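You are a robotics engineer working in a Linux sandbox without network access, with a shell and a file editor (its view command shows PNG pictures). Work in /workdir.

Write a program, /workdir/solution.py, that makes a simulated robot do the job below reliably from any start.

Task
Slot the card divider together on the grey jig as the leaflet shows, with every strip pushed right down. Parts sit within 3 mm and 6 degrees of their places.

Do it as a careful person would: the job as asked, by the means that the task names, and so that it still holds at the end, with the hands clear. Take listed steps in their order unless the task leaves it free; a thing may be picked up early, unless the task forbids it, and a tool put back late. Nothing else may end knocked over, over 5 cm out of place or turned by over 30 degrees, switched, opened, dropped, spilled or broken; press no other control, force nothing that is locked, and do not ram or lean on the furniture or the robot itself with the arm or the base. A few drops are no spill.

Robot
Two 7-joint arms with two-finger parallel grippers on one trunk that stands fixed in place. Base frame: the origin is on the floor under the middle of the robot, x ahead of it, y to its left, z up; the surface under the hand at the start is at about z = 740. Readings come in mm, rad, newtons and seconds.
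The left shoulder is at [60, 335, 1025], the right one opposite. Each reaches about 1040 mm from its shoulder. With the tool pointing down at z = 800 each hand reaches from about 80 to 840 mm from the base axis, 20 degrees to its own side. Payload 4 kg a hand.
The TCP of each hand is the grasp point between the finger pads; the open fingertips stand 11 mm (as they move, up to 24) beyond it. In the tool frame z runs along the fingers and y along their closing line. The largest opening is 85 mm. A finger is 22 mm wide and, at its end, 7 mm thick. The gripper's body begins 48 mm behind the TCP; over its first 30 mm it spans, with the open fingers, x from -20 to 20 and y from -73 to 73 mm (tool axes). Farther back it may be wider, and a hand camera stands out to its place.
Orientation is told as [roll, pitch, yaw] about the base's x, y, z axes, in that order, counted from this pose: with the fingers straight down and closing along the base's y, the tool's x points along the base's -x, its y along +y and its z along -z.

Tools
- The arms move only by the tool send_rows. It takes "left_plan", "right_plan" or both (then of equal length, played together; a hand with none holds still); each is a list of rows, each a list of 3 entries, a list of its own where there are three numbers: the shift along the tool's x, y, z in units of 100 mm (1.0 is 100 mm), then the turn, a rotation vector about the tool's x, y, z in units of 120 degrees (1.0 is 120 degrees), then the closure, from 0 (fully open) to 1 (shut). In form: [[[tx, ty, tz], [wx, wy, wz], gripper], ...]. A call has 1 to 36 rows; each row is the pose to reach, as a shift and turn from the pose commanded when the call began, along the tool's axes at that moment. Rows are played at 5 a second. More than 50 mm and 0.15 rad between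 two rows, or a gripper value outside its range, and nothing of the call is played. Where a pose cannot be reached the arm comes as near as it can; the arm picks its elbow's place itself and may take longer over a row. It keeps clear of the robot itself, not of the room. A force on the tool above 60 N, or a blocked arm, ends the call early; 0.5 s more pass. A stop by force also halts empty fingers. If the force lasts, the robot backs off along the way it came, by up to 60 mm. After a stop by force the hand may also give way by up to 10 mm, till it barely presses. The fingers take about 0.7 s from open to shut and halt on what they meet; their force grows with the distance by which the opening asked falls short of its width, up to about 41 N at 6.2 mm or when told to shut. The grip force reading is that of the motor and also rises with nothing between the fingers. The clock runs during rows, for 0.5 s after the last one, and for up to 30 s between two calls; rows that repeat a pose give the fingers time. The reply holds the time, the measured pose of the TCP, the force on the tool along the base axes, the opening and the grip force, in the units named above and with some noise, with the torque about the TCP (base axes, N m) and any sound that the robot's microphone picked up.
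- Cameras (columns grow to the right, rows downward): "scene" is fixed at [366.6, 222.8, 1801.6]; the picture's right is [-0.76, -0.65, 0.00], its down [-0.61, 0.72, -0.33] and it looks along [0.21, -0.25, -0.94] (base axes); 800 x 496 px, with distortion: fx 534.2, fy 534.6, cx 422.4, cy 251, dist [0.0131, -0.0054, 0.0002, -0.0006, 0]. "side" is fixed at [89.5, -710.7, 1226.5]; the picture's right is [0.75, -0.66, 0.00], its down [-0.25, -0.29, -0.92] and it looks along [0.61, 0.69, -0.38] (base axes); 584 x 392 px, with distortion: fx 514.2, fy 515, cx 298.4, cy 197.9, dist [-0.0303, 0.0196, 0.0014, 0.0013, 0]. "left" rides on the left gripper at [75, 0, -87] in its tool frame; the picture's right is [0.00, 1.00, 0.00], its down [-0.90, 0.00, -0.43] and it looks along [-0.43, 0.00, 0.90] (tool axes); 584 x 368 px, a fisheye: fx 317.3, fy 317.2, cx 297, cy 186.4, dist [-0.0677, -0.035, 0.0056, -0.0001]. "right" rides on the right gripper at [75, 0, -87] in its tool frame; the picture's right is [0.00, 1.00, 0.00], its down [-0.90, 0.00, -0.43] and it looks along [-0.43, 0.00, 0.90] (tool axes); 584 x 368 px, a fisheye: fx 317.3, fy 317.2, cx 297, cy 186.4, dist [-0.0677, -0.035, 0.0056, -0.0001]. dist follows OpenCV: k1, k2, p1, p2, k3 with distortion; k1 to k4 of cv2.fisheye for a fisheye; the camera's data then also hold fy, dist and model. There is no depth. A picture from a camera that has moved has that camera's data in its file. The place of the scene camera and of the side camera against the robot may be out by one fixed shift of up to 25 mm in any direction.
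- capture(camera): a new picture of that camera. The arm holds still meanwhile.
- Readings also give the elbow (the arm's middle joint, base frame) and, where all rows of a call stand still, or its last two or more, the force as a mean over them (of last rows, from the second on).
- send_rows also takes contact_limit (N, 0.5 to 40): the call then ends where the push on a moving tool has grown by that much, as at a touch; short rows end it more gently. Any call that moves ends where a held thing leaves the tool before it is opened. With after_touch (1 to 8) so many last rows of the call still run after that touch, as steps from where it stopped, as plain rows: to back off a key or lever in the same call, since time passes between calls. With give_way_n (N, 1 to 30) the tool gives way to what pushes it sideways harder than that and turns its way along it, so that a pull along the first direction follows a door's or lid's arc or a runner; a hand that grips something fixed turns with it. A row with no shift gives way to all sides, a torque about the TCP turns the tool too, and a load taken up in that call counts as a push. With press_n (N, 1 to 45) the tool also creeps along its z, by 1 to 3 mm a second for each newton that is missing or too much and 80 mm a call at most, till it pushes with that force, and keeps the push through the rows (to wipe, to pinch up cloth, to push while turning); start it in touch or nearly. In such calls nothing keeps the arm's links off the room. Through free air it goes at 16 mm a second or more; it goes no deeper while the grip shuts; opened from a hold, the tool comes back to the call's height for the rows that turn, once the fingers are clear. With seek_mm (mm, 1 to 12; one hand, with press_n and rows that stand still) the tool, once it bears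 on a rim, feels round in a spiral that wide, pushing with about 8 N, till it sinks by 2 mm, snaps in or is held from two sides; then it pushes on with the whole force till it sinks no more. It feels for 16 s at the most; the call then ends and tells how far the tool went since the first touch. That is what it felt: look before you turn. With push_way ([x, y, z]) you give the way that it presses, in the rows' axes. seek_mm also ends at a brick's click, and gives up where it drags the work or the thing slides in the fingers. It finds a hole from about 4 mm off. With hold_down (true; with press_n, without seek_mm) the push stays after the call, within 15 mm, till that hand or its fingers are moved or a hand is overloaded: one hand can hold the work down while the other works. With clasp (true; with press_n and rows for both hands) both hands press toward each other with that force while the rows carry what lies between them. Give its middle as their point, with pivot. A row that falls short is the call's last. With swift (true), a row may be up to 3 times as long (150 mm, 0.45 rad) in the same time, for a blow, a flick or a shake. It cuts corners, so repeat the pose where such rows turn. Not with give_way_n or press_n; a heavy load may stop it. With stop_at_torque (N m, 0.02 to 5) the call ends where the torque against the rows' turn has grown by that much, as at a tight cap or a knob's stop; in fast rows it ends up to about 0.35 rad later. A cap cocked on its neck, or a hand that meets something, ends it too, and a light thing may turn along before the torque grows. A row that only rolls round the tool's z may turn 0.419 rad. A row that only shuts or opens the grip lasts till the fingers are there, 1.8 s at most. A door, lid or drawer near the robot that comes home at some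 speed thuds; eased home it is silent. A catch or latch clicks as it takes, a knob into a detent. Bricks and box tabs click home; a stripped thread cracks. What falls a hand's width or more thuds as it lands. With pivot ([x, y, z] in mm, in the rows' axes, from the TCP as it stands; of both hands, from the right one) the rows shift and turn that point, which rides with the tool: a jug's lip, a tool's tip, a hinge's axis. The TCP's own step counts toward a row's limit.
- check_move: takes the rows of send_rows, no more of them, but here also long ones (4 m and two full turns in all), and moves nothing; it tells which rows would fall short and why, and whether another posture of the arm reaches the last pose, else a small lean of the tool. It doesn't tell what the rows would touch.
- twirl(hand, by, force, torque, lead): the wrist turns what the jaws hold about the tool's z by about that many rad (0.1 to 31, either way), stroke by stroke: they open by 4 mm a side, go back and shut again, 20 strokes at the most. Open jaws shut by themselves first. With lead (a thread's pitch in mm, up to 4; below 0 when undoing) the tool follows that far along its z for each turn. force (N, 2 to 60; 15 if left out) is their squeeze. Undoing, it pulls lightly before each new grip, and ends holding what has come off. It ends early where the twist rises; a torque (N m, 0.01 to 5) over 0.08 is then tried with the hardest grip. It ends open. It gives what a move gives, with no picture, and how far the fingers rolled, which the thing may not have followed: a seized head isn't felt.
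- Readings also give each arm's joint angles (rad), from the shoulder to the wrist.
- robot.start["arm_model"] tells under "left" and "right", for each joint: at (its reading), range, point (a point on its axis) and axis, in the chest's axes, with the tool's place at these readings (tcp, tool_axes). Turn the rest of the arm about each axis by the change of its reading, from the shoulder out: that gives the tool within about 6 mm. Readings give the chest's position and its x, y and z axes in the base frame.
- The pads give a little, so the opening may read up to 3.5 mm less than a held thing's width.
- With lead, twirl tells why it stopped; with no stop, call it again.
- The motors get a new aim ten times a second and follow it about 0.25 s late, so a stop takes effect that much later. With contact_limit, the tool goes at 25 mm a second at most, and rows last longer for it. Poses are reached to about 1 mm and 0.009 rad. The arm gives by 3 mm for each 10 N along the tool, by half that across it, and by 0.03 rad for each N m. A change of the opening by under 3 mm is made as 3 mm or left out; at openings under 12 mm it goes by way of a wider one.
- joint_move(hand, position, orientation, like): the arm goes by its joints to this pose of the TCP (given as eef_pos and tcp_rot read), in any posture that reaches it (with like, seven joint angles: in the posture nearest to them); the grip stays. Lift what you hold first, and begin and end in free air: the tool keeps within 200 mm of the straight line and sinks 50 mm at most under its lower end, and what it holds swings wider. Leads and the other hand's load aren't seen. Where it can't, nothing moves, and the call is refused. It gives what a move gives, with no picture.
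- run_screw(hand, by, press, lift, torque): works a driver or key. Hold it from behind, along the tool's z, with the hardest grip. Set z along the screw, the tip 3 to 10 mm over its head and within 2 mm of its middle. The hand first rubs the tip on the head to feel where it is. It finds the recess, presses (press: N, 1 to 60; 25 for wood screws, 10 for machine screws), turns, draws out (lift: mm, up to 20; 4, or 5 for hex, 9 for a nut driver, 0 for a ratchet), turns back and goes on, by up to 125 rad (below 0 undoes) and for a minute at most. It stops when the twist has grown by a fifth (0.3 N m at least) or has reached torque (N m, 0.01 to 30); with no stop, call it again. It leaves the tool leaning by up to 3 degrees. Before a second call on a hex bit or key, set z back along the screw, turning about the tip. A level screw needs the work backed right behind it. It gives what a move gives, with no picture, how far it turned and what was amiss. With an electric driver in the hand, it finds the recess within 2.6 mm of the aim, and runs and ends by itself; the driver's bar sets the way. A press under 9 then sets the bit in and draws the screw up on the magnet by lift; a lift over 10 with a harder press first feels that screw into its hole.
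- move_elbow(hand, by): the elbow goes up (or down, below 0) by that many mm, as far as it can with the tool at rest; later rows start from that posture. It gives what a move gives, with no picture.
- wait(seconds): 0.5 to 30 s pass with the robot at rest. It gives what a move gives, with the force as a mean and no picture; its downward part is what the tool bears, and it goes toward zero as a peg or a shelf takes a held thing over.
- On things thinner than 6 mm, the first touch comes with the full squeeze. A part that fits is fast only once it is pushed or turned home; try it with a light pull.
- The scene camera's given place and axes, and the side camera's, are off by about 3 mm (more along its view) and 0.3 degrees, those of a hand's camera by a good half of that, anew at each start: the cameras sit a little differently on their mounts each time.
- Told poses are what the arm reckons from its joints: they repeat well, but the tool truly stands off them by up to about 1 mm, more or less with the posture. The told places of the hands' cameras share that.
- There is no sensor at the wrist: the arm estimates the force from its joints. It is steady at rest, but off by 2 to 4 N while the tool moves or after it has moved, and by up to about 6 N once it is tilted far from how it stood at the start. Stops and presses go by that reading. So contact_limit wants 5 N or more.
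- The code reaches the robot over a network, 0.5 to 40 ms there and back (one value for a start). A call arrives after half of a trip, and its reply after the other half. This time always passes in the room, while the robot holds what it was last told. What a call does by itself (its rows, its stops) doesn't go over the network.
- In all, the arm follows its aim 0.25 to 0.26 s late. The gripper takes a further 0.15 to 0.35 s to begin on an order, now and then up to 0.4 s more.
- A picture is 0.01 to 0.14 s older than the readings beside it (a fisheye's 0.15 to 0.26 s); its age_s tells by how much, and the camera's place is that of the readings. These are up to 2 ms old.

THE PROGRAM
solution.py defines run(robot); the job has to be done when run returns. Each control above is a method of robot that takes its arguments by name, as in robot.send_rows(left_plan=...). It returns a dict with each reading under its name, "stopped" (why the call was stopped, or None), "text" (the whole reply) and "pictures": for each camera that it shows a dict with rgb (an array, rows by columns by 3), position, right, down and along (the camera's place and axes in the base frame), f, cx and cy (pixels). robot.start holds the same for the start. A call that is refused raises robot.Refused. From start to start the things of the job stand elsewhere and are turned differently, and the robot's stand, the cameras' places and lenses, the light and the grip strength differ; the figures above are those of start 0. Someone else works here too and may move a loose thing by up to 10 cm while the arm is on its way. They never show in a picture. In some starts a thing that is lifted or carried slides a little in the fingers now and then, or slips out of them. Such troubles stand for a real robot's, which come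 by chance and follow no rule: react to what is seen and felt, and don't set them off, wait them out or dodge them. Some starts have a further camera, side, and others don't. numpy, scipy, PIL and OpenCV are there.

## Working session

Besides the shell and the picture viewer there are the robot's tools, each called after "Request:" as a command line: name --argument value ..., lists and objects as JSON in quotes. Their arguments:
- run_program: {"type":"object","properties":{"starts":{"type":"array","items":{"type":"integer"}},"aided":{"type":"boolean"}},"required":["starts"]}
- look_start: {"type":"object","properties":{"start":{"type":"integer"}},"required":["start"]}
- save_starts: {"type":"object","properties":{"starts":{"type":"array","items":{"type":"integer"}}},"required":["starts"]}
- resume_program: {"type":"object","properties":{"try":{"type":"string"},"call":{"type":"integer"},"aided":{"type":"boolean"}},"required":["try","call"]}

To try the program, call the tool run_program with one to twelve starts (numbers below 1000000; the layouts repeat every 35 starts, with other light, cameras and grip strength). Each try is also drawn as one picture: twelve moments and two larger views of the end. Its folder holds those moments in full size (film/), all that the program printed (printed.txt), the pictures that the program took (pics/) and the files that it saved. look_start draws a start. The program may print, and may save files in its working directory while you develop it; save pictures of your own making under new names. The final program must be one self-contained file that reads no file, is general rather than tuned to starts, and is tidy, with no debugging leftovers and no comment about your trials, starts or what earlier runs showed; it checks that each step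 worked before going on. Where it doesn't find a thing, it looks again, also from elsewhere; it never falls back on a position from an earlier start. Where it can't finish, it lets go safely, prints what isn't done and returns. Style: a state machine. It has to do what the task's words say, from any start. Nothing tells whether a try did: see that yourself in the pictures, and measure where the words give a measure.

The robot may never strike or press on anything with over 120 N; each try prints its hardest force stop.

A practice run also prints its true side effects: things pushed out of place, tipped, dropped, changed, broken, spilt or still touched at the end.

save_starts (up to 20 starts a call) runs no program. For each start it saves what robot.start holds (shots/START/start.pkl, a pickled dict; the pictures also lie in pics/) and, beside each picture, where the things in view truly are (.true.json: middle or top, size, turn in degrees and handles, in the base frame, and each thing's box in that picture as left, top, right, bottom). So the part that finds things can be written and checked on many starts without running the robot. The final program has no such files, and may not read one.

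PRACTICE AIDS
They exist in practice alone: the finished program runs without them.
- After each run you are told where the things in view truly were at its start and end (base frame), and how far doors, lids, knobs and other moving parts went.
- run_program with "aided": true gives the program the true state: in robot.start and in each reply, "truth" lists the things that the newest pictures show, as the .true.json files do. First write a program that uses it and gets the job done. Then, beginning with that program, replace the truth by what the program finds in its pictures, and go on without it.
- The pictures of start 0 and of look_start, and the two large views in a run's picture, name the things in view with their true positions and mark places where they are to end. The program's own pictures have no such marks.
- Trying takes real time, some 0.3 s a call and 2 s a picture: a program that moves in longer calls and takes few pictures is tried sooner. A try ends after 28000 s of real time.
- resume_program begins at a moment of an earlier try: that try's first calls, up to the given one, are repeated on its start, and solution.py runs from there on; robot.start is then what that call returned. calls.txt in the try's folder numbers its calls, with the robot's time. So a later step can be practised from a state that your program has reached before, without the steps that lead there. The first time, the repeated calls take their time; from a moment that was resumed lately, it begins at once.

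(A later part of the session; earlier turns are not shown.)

```bash
cd /workdir; cat > mont.py <<'E'
import sys,cv2,numpy as np
def mont(files,out,cols,scale=1.0,crop=None):
    ims=[cv2.imread(f) for f in files]
    if crop: ims=[i[crop[1]:crop[3],crop[0]:crop[2]] for i in ims]
    ims=[cv2.resize(i,None,fx=scale,fy=scale,interpolation=cv2.INTER_CUBIC if scale>1 else cv2.INTER_AREA) for i in ims]
    h=max(i.shape[0] for i in ims);w=max(i.shape[1] for i in ims)
    rows=(len(ims)+cols-1)//cols
    M=np.zeros((rows*h,cols*w,3),np.uint8)
    for k,i in enumerate(ims):
        M[k//cols*h:k//cols*h+i.shape[0],k%cols*w:k%cols*w+i.shape[1]]=i
    cv2.imwrite(out,M)
if __name__=='__main__':
    out,cols,scale=sys.argv[1],int(sys.argv[2]),float(sys.argv[3])
    fs=sys.argv[4:];crop=None
    if ',' in fs[0]: crop=[int(x) for x in fs[0].split(',')];fs=fs[1:]
    mont(fs,out,cols,scale,crop)
E
mkdir -p v; python3 mont.py v/a.png 2 1 shots/{0,3,9,17}/pics/000_scene.png; python3 mont.py v/b.png 1 4 130,20,410,300 shots/0/pics/000_scene.png;  python3 mont.py v/c.png 2 1.4 shots/0/pics/000_{left,right,side}.png shots/3/pics/000_side.png
```

```text
(no output)
```

View /workdir/v/a.png

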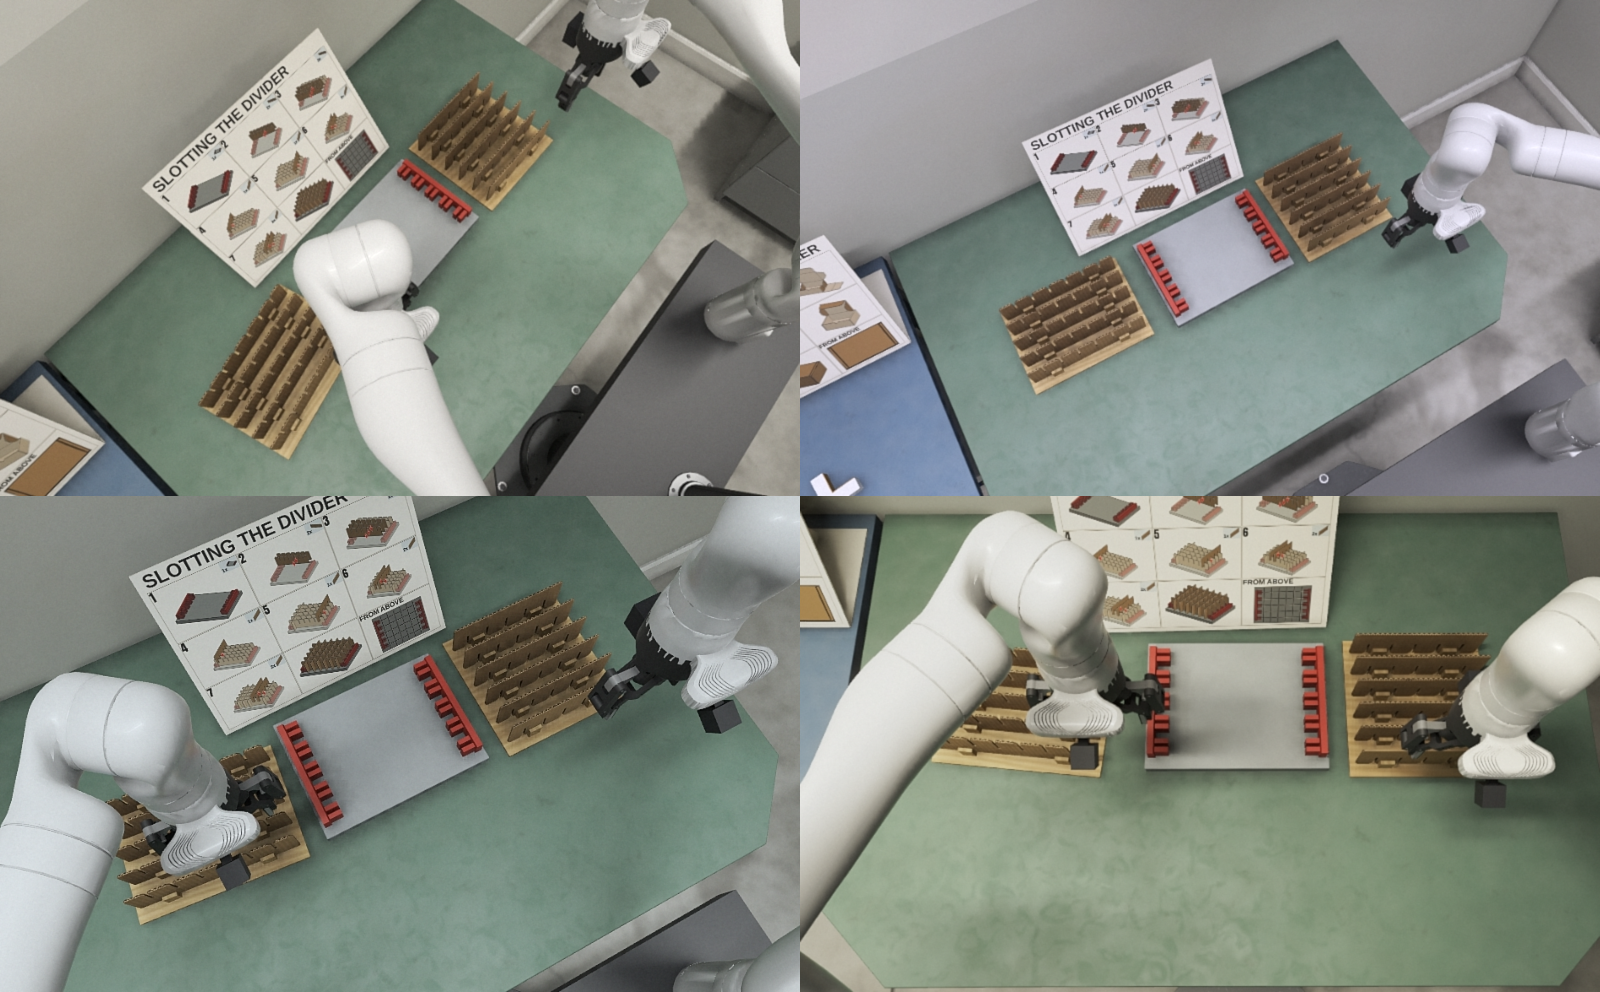

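View /workdir/v/b.png

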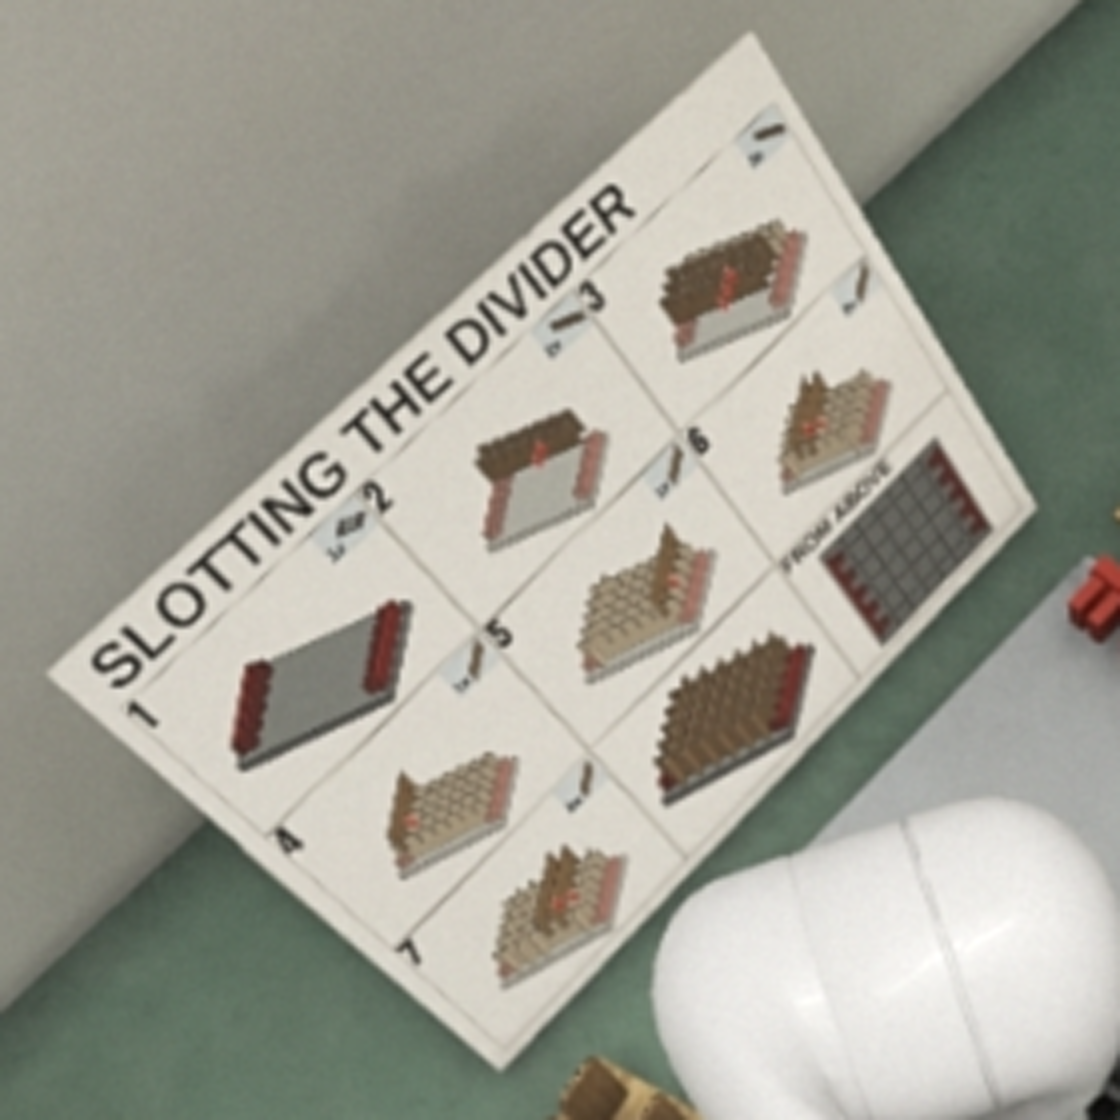

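View /workdir/v/c.png

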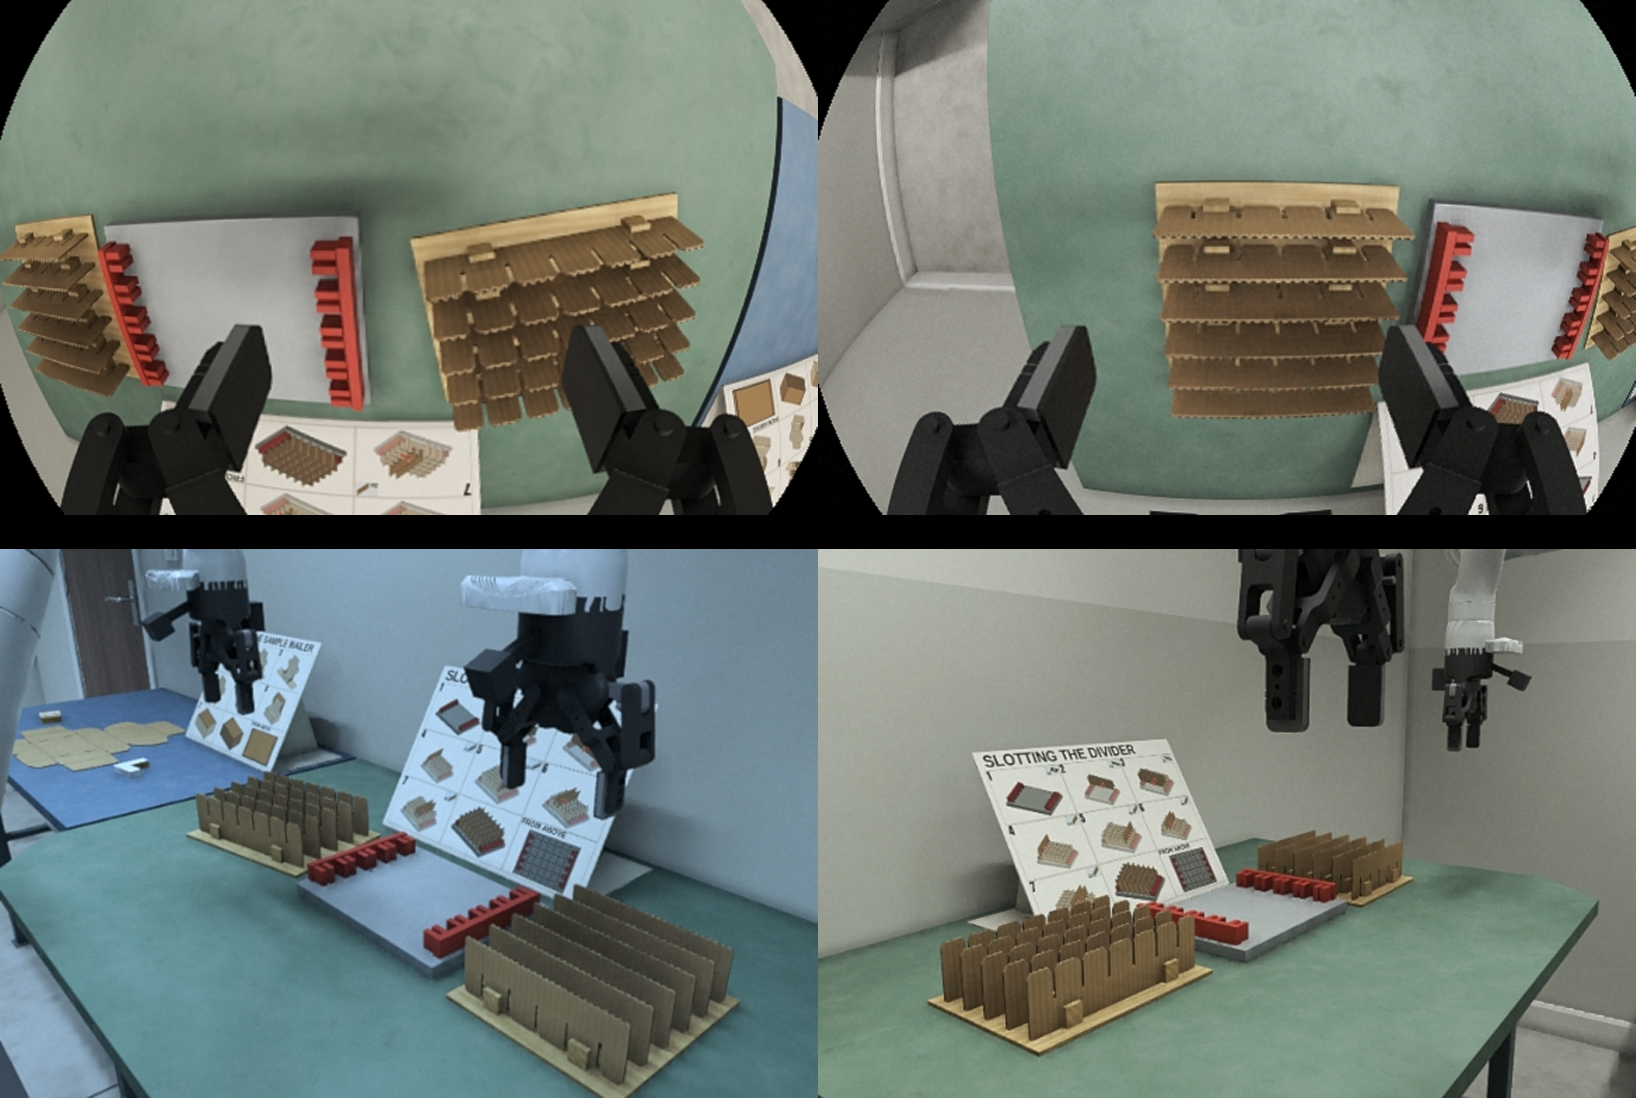

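```bash
cd /workdir; cat > lib0.py <<'E'
import numpy as np, pickle, cv2
from scipy.spatial.transform import Rotation as Rot
R0=np.diag([-1.,1,-1])
def RPY(r,p,y): return Rot.from_euler('xyz',[r,p,y]).as_matrix()@R0
def rpy(R): return Rot.from_matrix(R@R0.T).as_euler('xyz')
class Arm:
    def __init__(s,robot,side):
        s.robot=robot;s.side=side;s.last=robot.start
        s.p,s.R=s.meas();s.g=1-s.last[side+'_grip_width']/85.
        s.g=min(1,max(0,s.g))
    def meas(s):
        return np.array(s.last[s.side+'_eef_pos'],float),RPY(*s.last[s.side+'_tcp_rot'])
    def rows(s,p,R,g,step=40,ang=0.13,hold=0):
        d=s.R.T@(np.array(p,float)-s.p); w=Rot.from_matrix(s.R.T@R).as_rotvec()
        n=int(max(1,np.ceil(np.linalg.norm(d)/step),np.ceil(np.linalg.norm(w)/ang)))
        rows=[[list(d*k/n/100),list(w*k/n/np.radians(120)),float(g)] for k in range(1,n+1)]
        return rows+[rows[-1]]*hold
    def go(s,p=None,R=None,g=None,step=40,ang=0.13,hold=0,**kw):
        p=s.p if p is None else np.array(p,float); R=s.R if R is None else R; g=s.g if g is None else g
        rows=s.rows(p,R,g,step,ang,hold)
        s.last=s.robot.send_rows(**{s.side+'_plan':rows},**kw)
        s.g=g
        if s.last['stopped'] or kw.get('press_n'):
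            s.p,s.R=s.meas()
        else: s.p,s.R=p,R
        return s.last
    def show(s,tag=''):
        L=s.last;k=s.side
        print(tag,L['time_s'],L[k+'_eef_pos'],L[k+'_tcp_rot'],'F',L[k+'_contact_force'],'M',L[k+'_moment'],'w',L[k+'_grip_width'],L[k+'_gripper_force'],L['stopped'])
def truth(rep,name):
    return [t for t in rep['truth'] if t['name']==name]
E
cat > ex1.py <<'E'
def run(robot):
    L=Arm(robot,'left');Rr=Arm(robot,'right')
    jig=np.array(truth(robot.start,'divider jig')[0]['centre'])
    shots={}
    def cap(n,cam):
        r=robot.capture(camera=cam); shots[n]=(r['pictures'][cam],{k:v for k,v in r.items() if k not in('pictures',)})
        return r
    r=Rr.go([450,-450,1050]);print(r['text'],r.keys(),r['pictures'].keys())
    for i,(dy,z) in enumerate([(0,1000),(130,1020),(0,1020),(-130,1020),(-130,900),(0,900),(130,900)]):
        dx=30 if i==0 else (150 if z>950 else 95)
        L.go([jig[0]+dx,jig[1]+dy+25,z-20],RPY(0,-0.55,0),0.0);L.show('leaf')
        r=cap(f'leaf{i}','left')
        if i==0: print(r['text'])
    L.go([jig[0],jig[1],900],RPY(0,0,0));L.show();cap('jig0','left')
    L.go([jig[0],jig[1]+115,830],RPY(0,0,0));L.show();cap('jig1','left')
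    L.go([jig[0],jig[1]+115,900],RPY(0,0,0))
    for y in (1.57,-1.57):
        print(robot.check_move(left_plan=L.rows(L.p,RPY(0,0,y),0,400,4))['text'])
    L.go([jig[0],jig[1],900],RPY(0,0,1.57));L.show();cap('jig2','left');print(L.last['left_joint angles'])
    L.go([jig[0],jig[1]+110,825],RPY(0,0,1.57));L.show();cap('jig3','left')
    L.go([jig[0],jig[1]+110,900],RPY(0,0,0))
    L.go([540,290,860],RPY(0,-0.6,0.2));L.show();cap('long0','left')
    L.go([500,280,800],RPY(0,-0.9,0.2));L.show();cap('long1','left')
    Rr.go([540,-325,860],RPY(0,-0.6,0));Rr.show();cap('short0','right')
    Rr.go([500,-325,800],RPY(0,-0.9,0));Rr.show();cap('short1','right')
    pickle.dump(shots,open('shots.pkl','wb'))
E
cat lib0.py ex1.py > solution.py
```

```text
(no output)
```

Request:
run_program --starts '[0]' --aided true

```text
start 0: the program ran to its end; ended at 36 s after 35 calls; force stops 0; side effects: none; picture: runs/003_start0/film.png
truly, at the start (base frame, mm): divider jig middle [678.0, -34.0, 763.0], turned -90.0 degrees; long divider strip middle [594.0, 292.0, 781.0], turned -78.0 degrees; long divider strip middle [631.0, 299.0, 781.0], turned -78.0 degrees; long divider strip middle [668.0, 307.0, 781.0], turned -78.0 degrees; long divider strip middle [705.0, 315.0, 781.0], turned -78.0 degrees; long divider strip middle [742.0, 322.0, 781.0], turned -78.0 degrees; short divider strip middle [583.0, -325.0, 781.0], turned -90.0 degrees; short divider strip middle [621.0, -325.0, 781.0], turned -90.0 degrees; short divider strip middle [659.0, -325.0, 781.0], turned -90.0 degrees; short divider strip middle [697.0, -325.0, 781.0], turned -90.0 degrees; short divider strip middle [735.0, -325.0, 781.0], turned -90.0 degrees; short divider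 strip middle [773.0, -325.0, 781.0], turned -90.0 degrees; short strip stand middle [678.0, -325.0, 755.0], turned -90.0 degrees; long strip stand middle [668.0, 307.0, 755.0], turned -78.0 degrees
truly, at the end (base frame, mm): divider jig middle [678.0, -34.0, 763.0], turned -90.0 degrees; long divider strip middle [594.0, 292.0, 781.0], turned -78.0 degrees; long divider strip middle [631.0, 299.0, 781.0], turned -78.0 degrees; long divider strip middle [668.0, 307.0, 781.0], turned -78.0 degrees; long divider strip middle [705.0, 317.0, 781.0], turned -78.0 degrees; long divider strip middle [742.0, 322.0, 781.0], turned -78.0 degrees; short divider strip middle [583.0, -325.0, 781.0], turned -90.0 degrees; short divider strip middle [621.0, -325.0, 781.0], turned -90.0 degrees; short divider strip middle [659.0, -325.0, 781.0], turned -90.0 degrees; short divider strip middle [697.0, -325.0, 781.0], turned -90.0 degrees; short divider strip middle [735.0, -325.0, 781.0], turned -90.0 degrees; short divider strip middle [773.0, -325.0, 781.0], turned -90.0 degrees; short strip stand middle [678.0, -325.0, 755.0], turned -90.0 degrees; long strip stand middle [668.0, 307.0, 755.0], turned -78.0 degrees
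 the tool's z of: [1.222, -5.934]
chest position: [-0.0, -0.1, 1024.8]
chest axes: [[1.0, -0.0001, 0.0], [0.0001, 1.0, 0.0], [0.0, 0.0, 1.0]] dict_keys(['stopped', 'text', 'time_s', 'left_eef_pos', 'left_tcp_rot', 'left_contact_force', 'left_moment', 'left_grip_width', 'left_gripper_force', 'left_joint angles', 'left_elbow', 'right_eef_pos', 'right_tcp_rot', 'right_contact_force', 'right_moment', 'right_grip_width', 'right_gripper_force', 'right_joint angles', 'right_elbow', "right joints allow a turn about the tool's z of", 'chest position', 'chest axes', 'truth', 'pictures']) dict_keys([])
leaf 3.2 [707.4, -9.5, 980.2] [0.002, -0.551, -0.005] F [-0.4, 2.1, -0.2] M [-0.15, 0.07, -0.04] w 85.1 0.1 None
taken
leaf 4.8 [827.7, 121.1, 998.8] [-0.002, -0.548, -0.005] F [-1.2, 1.6, -0.6] M [-0.21, -0.2, -0.02] w 85.1 0.0 None
leaf 7.1 [828.5, -9.5, 999.0] [0.0, -0.55, -0.003] F [-1.9, 0.1, 0.3] M [0.04, -0.04, 0.07] w 85.1 0.0 None
leaf 8.1 [827.3, -13.5, 999.1] [-0.002, -0.551, -0.002] F [2.1, -0.8, 0.3] M [0.19, 0.31, 0.07] w 85.1 0.0 None
leaf 10.6 [772.7, -14.3, 879.8] [0.0, -0.551, -0.002] F [-0.2, -0.1, -0.2] M [0.04, 0.2, 0.13] w 85.1 0.0 None
leaf 12.7 [772.8, 115.4, 878.2] [0.0, -0.55, -0.002] F [1.0, -0.3, -2.0] M [0.06, 0.12, 0.12] w 85.1 0.0 None
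leaf 14.2 [773.0, 246.2, 879.0] [-0.002, -0.551, -0.002] F [-1.1, 1.4, -0.8] M [-0.13, -0.02, -0.09] w 85.1 0.1 None
 16.6 [677.6, 92.0, 899.3] [-0.002, -0.002, 0.0] F [0.1, -0.4, -0.2] M [0.15, 0.06, 0.05] w 85.1 0.0 None
 17.9 [678.1, 205.6, 829.6] [-0.005, -0.002, 0.0] F [-0.4, 0.5, -0.1] M [-0.04, 0.01, 0.06] w 85.1 0.0 None
every row is in reach
left hand would fall short: row 1 (row 1: joint 7 at its end (1 is at the shoulder); short by 1.0 mm and 0.873 rad; another posture of the arm reaches the last pose)
 22.1 [677.5, 91.3, 899.4] [-0.002, 0.002, 1.569] F [1.0, 0.2, 0.0] M [-0.07, 0.36, -0.05] w 85.1 0.0 None
[0.305, 0.995, -0.195, 0.737, 0.166, 1.417, 1.134]
 23.4 [678.6, 200.8, 825.7] [-0.009, 0.005, 1.566] F [-0.5, -0.5, 4.5] M [0.02, -0.22, -0.11] w 85.1 0.3 None
 29.1 [540.0, 415.6, 858.1] [0.0, -0.604, 0.196] F [-2.5, -0.5, 0.4] M [0.25, -0.13, 0.08] w 85.1 0.1 None
 31.2 [517.5, 409.7, 823.5] [-0.002, -0.78, 0.201] F [-2.6, 2.6, -0.4] M [-0.06, -0.17, -0.16] w 85.1 0.1 None
 34.8 [539.3, -325.4, 859.8] [0.002, -0.601, -0.003] F [-2.6, -3.4, -0.1] M [0.54, -0.35, 0.4] w 85.1 0.2 None
 36.4 [514.6, -325.0, 822.1] [-0.004, -0.785, 0.004] F [-0.2, 0.3, -1.2] M [0.03, -0.2, 0.16] w 85.1 0.0 None
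```

```bash
cd /workdir; ls runs/003_start0 runs/003_start0/pics; head -30 runs/003_start0/printed.txt | cut -c1-250; cut -c1-220 runs/003_start0/calls.txt
```

```text
runs/003_start0:
calls.txt
film
film.png
pics
printed.txt
shots.pkl
solution.py

runs/003_start0/pics:
000_left.json
000_left.png
000_right.json
000_right.png
000_scene.json
000_scene.png
000_side.json
000_side.png
003_left.json
003_left.png
005_left.json
005_left.png
008_left.json
008_left.png
010_left.json
010_left.png
012_left.json
012_left.png
015_left.json
015_left.png
017_left.json
017_left.png
019_left.json
019_left.png
022_left.json
022_left.png
027_left.json
027_left.png
030_left.json
030_left.png
034_left.json
034_left.png
036_left.json
036_left.png
039_right.json
039_right.png
041_right.json
041_right.png
time_s: 1.3
left_eef_pos: [519.2, 160.7, 1023.4]
left_tcp_rot: [0.0, 0.0, 0.002]
left_contact_force: [0.5, 0.3, 0.5]
left_moment: [0.06, 0.2, 0.03]
left_grip_width: 85.1
left_gripper_force: 0.1
left_joint angles: [0.068, 0.496, -0.468, 1.333, 0.22, 1.365, 2.608]
left_elbow: [257.1, 323.1, 1396.0]
right_eef_pos: [449.3, -450.1, 1050.0]
right_tcp_rot: [0.002, -0.002, -0.002]
right_contact_force: [1.7, -1.1, 0.1]
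right_moment: [0.1, 0.15, -0.09]
right_grip_width: 85.1
right_gripper_force: 0.0
right_joint angles: [0.44, 0.339, 1.031, 1.588, -0.295, 1.382, -2.52]
right_elbow: [195.0, -276.0, 1420.0]
right joints allow a turn about the tool's z of: [1.222, -5.934]
chest position: [-0.0, -0.1, 1024.8]
chest axes: [[1.0, -0.0001, 0.0], [0.0001, 1.0, 0.0], [0.0, 0.0, 1.0]] dict_keys(['stopped', 'text', 'time_s', 'left_eef_pos', 'left_tcp_rot', 'left_contact_force', 'left_moment', 'left_grip_width', 'left_gripper_force', 'left_joint angles', 'left_el
leaf 3.2 [707.4, -9.5, 980.2] [0.002, -0.551, -0.005] F [-0.4, 2.1, -0.2] M [-0.15, 0.07, -0.04] w 85.1 0.1 None
taken
leaf 4.8 [827.7, 121.1, 998.8] [-0.002, -0.548, -0.005] F [-1.2, 1.6, -0.6] M [-0.21, -0.2, -0.02] w 85.1 0.0 None
leaf 7.1 [828.5, -9.5, 999.0] [0.0, -0.55, -0.003] F [-1.9, 0.1, 0.3] M [0.04, -0.04, 0.07] w 85.1 0.0 None
leaf 8.1 [827.3, -13.5, 999.1] [-0.002, -0.551, -0.002] F [2.1, -0.8, 0.3] M [0.19, 0.31, 0.07] w 85.1 0.0 None
leaf 10.6 [772.7, -14.3, 879.8] [0.0, -0.551, -0.002] F [-0.2, -0.1, -0.2] M [0.04, 0.2, 0.13] w 85.1 0.0 None
leaf 12.7 [772.8, 115.4, 878.2] [0.0, -0.55, -0.002] F [1.0, -0.3, -2.0] M [0.06, 0.12, 0.12] w 85.1 0.0 None
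leaf 14.2 [773.0, 246.2, 879.0] [-0.002, -0.551, -0.002] F [-1.1, 1.4, -0.8] M [-0.13, -0.02, -0.09] w 85.1 0.1 None
 16.6 [677.6, 92.0, 899.3] [-0.002, -0.002, 0.0] F [0.1, -0.4, -0.2] M [0.15, 0.06, 0.05] w 85.1 0.0 None
 17.9 [678.1, 205.6, 829.6] [-0.005, -0.002, 0.0] F [-0.4, 0.5, -0.1] M [-0.04, 0.01, 0.06] w 85.1 0.0 None
1 1.3 s send_rows
2 3.2 s send_rows
3 3.2 s capture
4 4.8 s send_rows
5 4.8 s capture
6 7.1 s send_rows
7 7.1 s capture
8 8.1 s send_rows
9 8.1 s capture
10 10.6 s send_rows
11 10.6 s capture
12 12.7 s send_rows
13 12.7 s capture
14 14.2 s send_rows
15 14.2 s capture
16 16.6 s send_rows
17 16.6 s capture
18 17.9 s send_rows
19 17.9 s capture
20 18.8 s send_rows
21 18.8 s check_move
22 18.9 s check_move
23 22.1 s send_rows
24 22.1 s capture
25 23.4 s send_rows
26 23.5 s capture
27 26.6 s send_rows
28 29.1 s send_rows
29 29.1 s capture
30 31.2 s send_rows
31 31.2 s capture
32 34.8 s send_rows
33 34.8 s capture
34 36.4 s send_rows
35 36.4 s capture
```

```bash
cd /workdir; cat > e.py <<'E'
import pickle,cv2,numpy as np
S=pickle.load(open('runs/003_start0/shots.pkl','rb'))
for k,(p,r) in S.items(): cv2.imwrite(f'v/{k}.png',p['rgb'][...,::-1])
ims=[cv2.resize(S[k][0]['rgb'][::-1,::-1,::-1],None,fx=1.5,fy=1.5,interpolation=cv2.INTER_CUBIC) for k in ('leaf1','leaf2','leaf4','leaf5')]
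cv2.imwrite('v/a.png',np.vstack([np.hstack(ims[:2]),np.hstack(ims[2:])]))
E
python3 e.py; python3 mont.py v/b.png 2 1.5 v/jig{0,1,2,3}.png;  python3 mont.py v/c.png 2 1.5 v/{long,short}{0,1}.png
```

```text
(no output)
```

View /workdir/v/a.png

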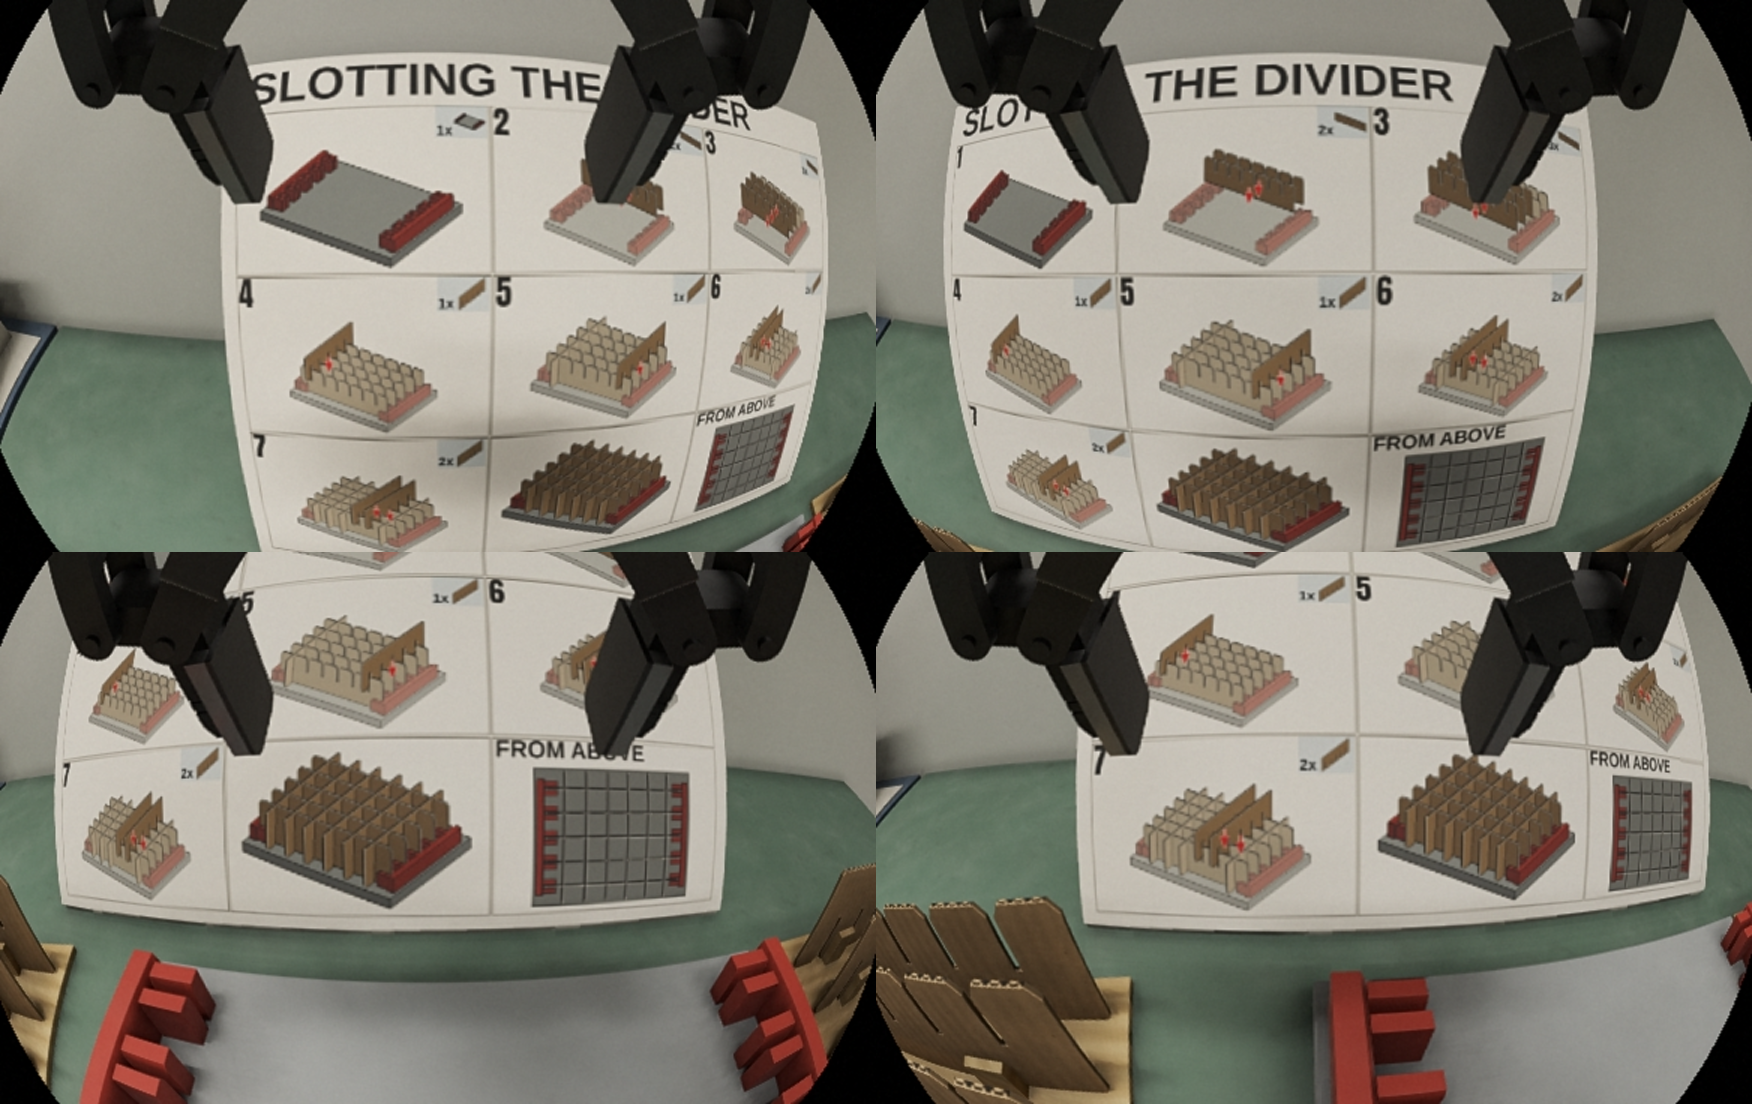

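View /workdir/v/b.png

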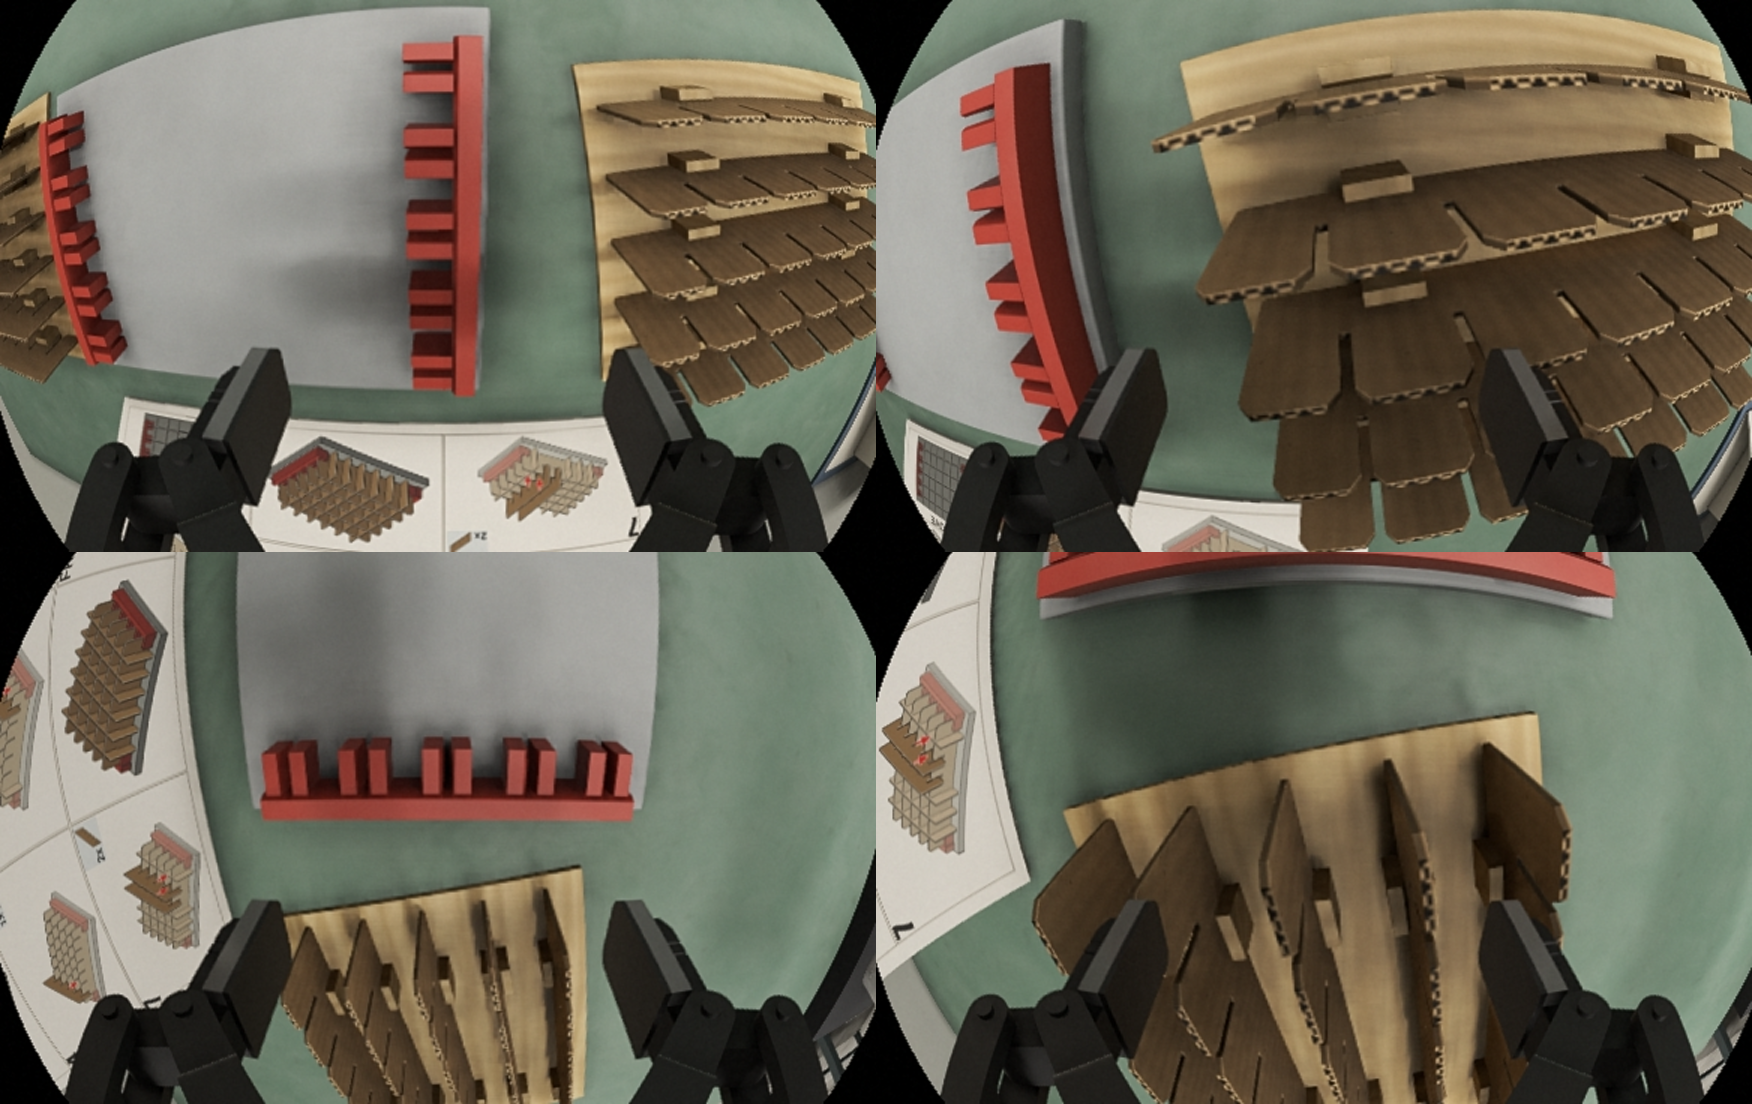

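View /workdir/v/c.png

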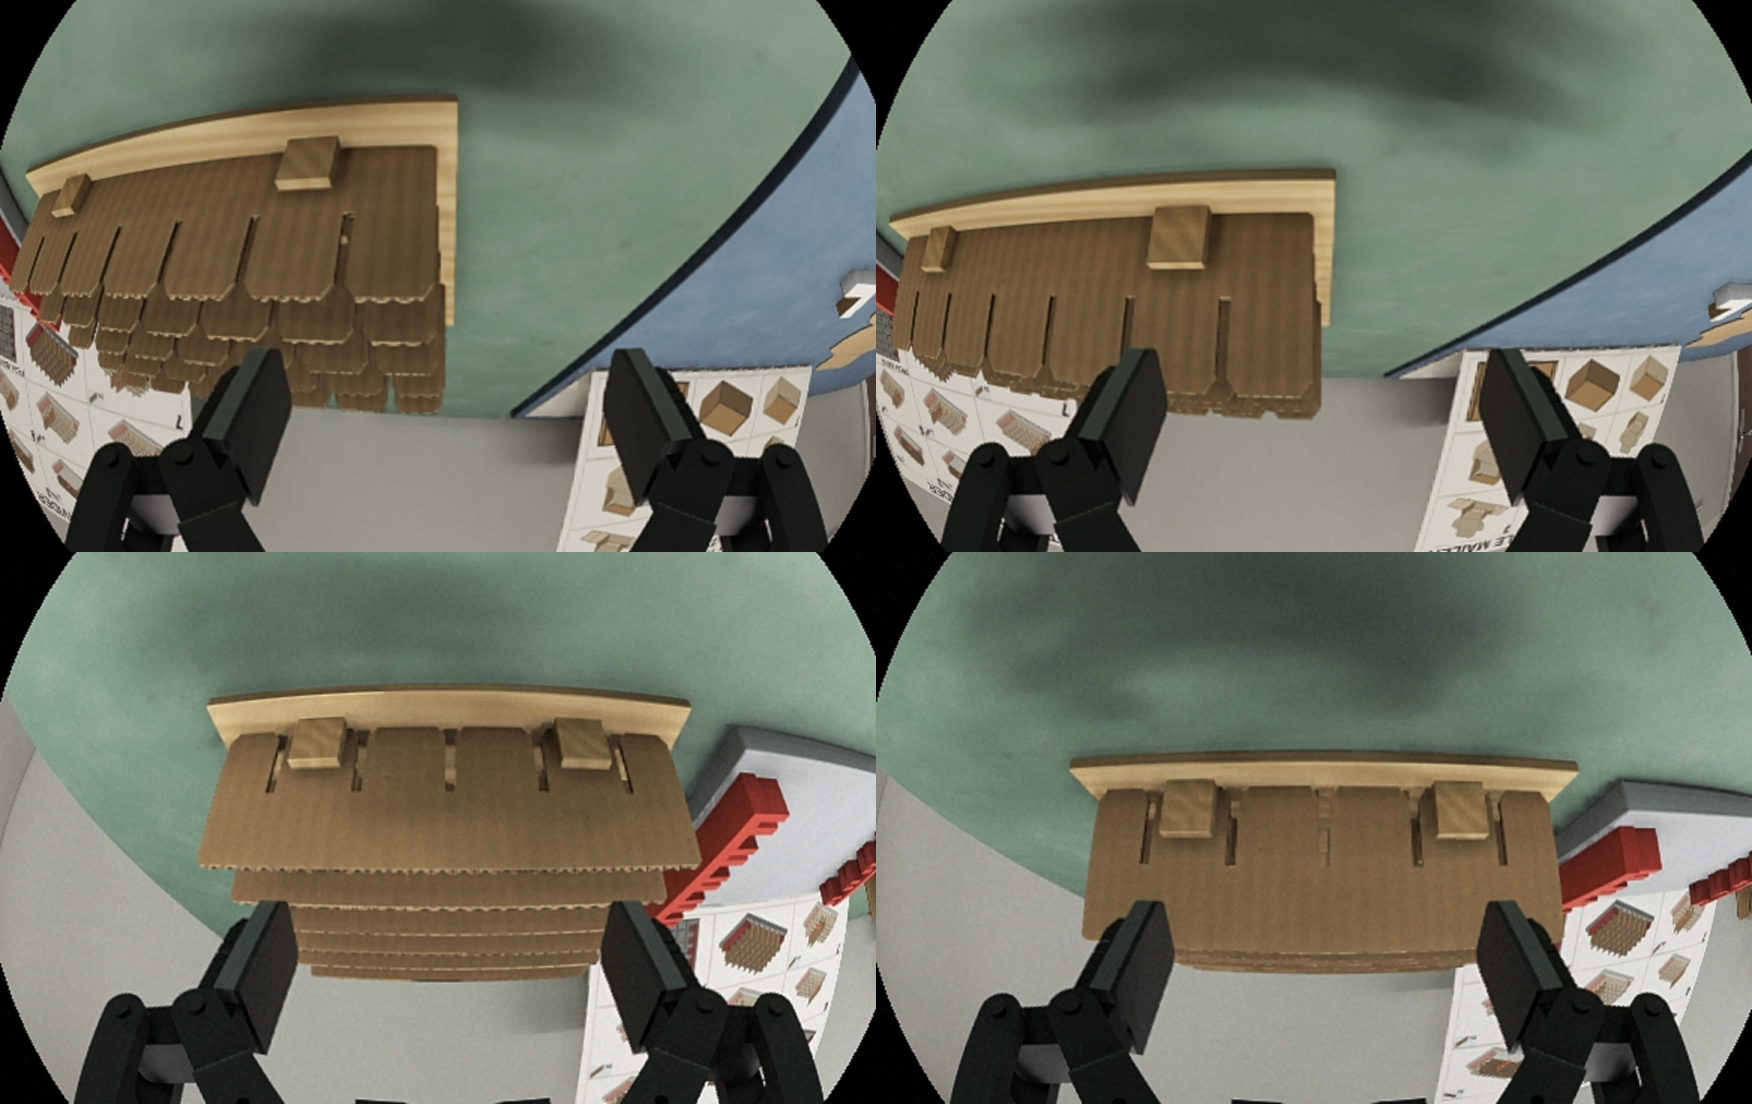

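```bash
cd /workdir; python3 - <<'E'
s=open('lib0.py').read()
s=s.replace("""        else: s.p,s.R=p,R
""","""        else:
            s.p,s.R=p,R
            mp,mR=s.meas()
            if np.linalg.norm(mp-p)>6 or Rot.from_matrix(mR.T@R).magnitude()>0.05:
                print('SHORT',p,mp,s.last['text'][:300].split('time_s')[0], s.last['text'].split('chest axes')[-1][60:]); s.p,s.R=mp,mR
""")
open('lib0.py','w').write(s)
E
cat > ex2.py <<'E'
def run(robot):
    L=Arm(robot,'left');Rr=Arm(robot,'right')
    T=lambda n,r=None:[np.array(t['centre']) for t in truth(r or robot.start,n)]
    jig=T('divider jig')[0];ss=T('short strip stand')[0];ls=T('long strip stand')[0]
    shots={}
    def cap(n,cam):
        r=robot.capture(camera=cam); shots[n]=(r['pictures'][cam],{k:v for k,v in r.items() if k not in('pictures',)})
        return r
    Rr.go([450,-450,1050])
    L.go([jig[0],jig[1],900],RPY(0,0,0));cap('jig0','left')
    L.go([jig[0],jig[1],900],RPY(0,0,1.5708));cap('jig1','left')
    L.go([jig[0],jig[1]+95,815],RPY(0,0,1.5708));cap('jig2','left')
    L.go([jig[0],jig[1]+80,800],RPY(0,-0.6,1.5708));cap('jig3','left');L.show()
    L.go([jig[0]+40,jig[1]+175,830],RPY(0,0,1.5708),1);cap('jig4','left');L.show()
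    L.go([jig[0],jig[1],880],RPY(0,0,0),0)
    L.go([jig[0]-40,jig[1]+117,825],RPY(0,0,0));cap('jig5','left')
    L.go([jig[0]-140,jig[1],850],RPY(0,0,0),1)
    L.go([jig[0]-135,jig[1],769]);L.show();cap('jig6','left')
    L.go([jig[0]-112,jig[1],769],step=3,contact_limit=15);L.show('pushjig')
    L.go([jig[0]-140,jig[1],769]);L.go([jig[0]-140,jig[1],880])
    L.go([ls[0]-135,ls[1],880]);cap('ls0','left');L.go([ls[0]-130,ls[1],766]);L.show()
    L.go([ls[0]-104,ls[1],766],step=3,contact_limit=15);L.show('pushls')
    L.go([ls[0]-135,ls[1],766]);L.go([450,400,1000]);
    Rr.go([ss[0]-150,ss[1],880],g=1);cap('ss0','right');Rr.go([ss[0]-145,ss[1],766]);Rr.show()
    Rr.go([ss[0]-122,ss[1],766],step=3,contact_limit=15);Rr.show('pushss')
    Rr.go([ss[0]-145,ss[1],766]);Rr.go([ss[0]-145,ss[1],880],g=0);
    Rr.go([ss[0]-19,ss[1]-70,880],RPY(0,0,-1.5708));cap('ss1','right');Rr.show()
    Rr.go([ss[0]-19,ss[1]-100,850],RPY(0,0,-1.5708));cap('ss2','right');Rr.show()
    Rr.go([500,-325,900],RPY(0,-0.6,0))
    print(robot.check_move(right_plan=Rr.rows(Rr.p,RPY(0,-1.2,0),0))['text'])
    Rr.go([500,-325,900],RPY(0,-1.0,0));print(Rr.last['text'])
    pickle.dump(shots,open('shots.pkl','wb'))
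E
cat lib0.py ex2.py > solution.py
```

```text
(no output)
```

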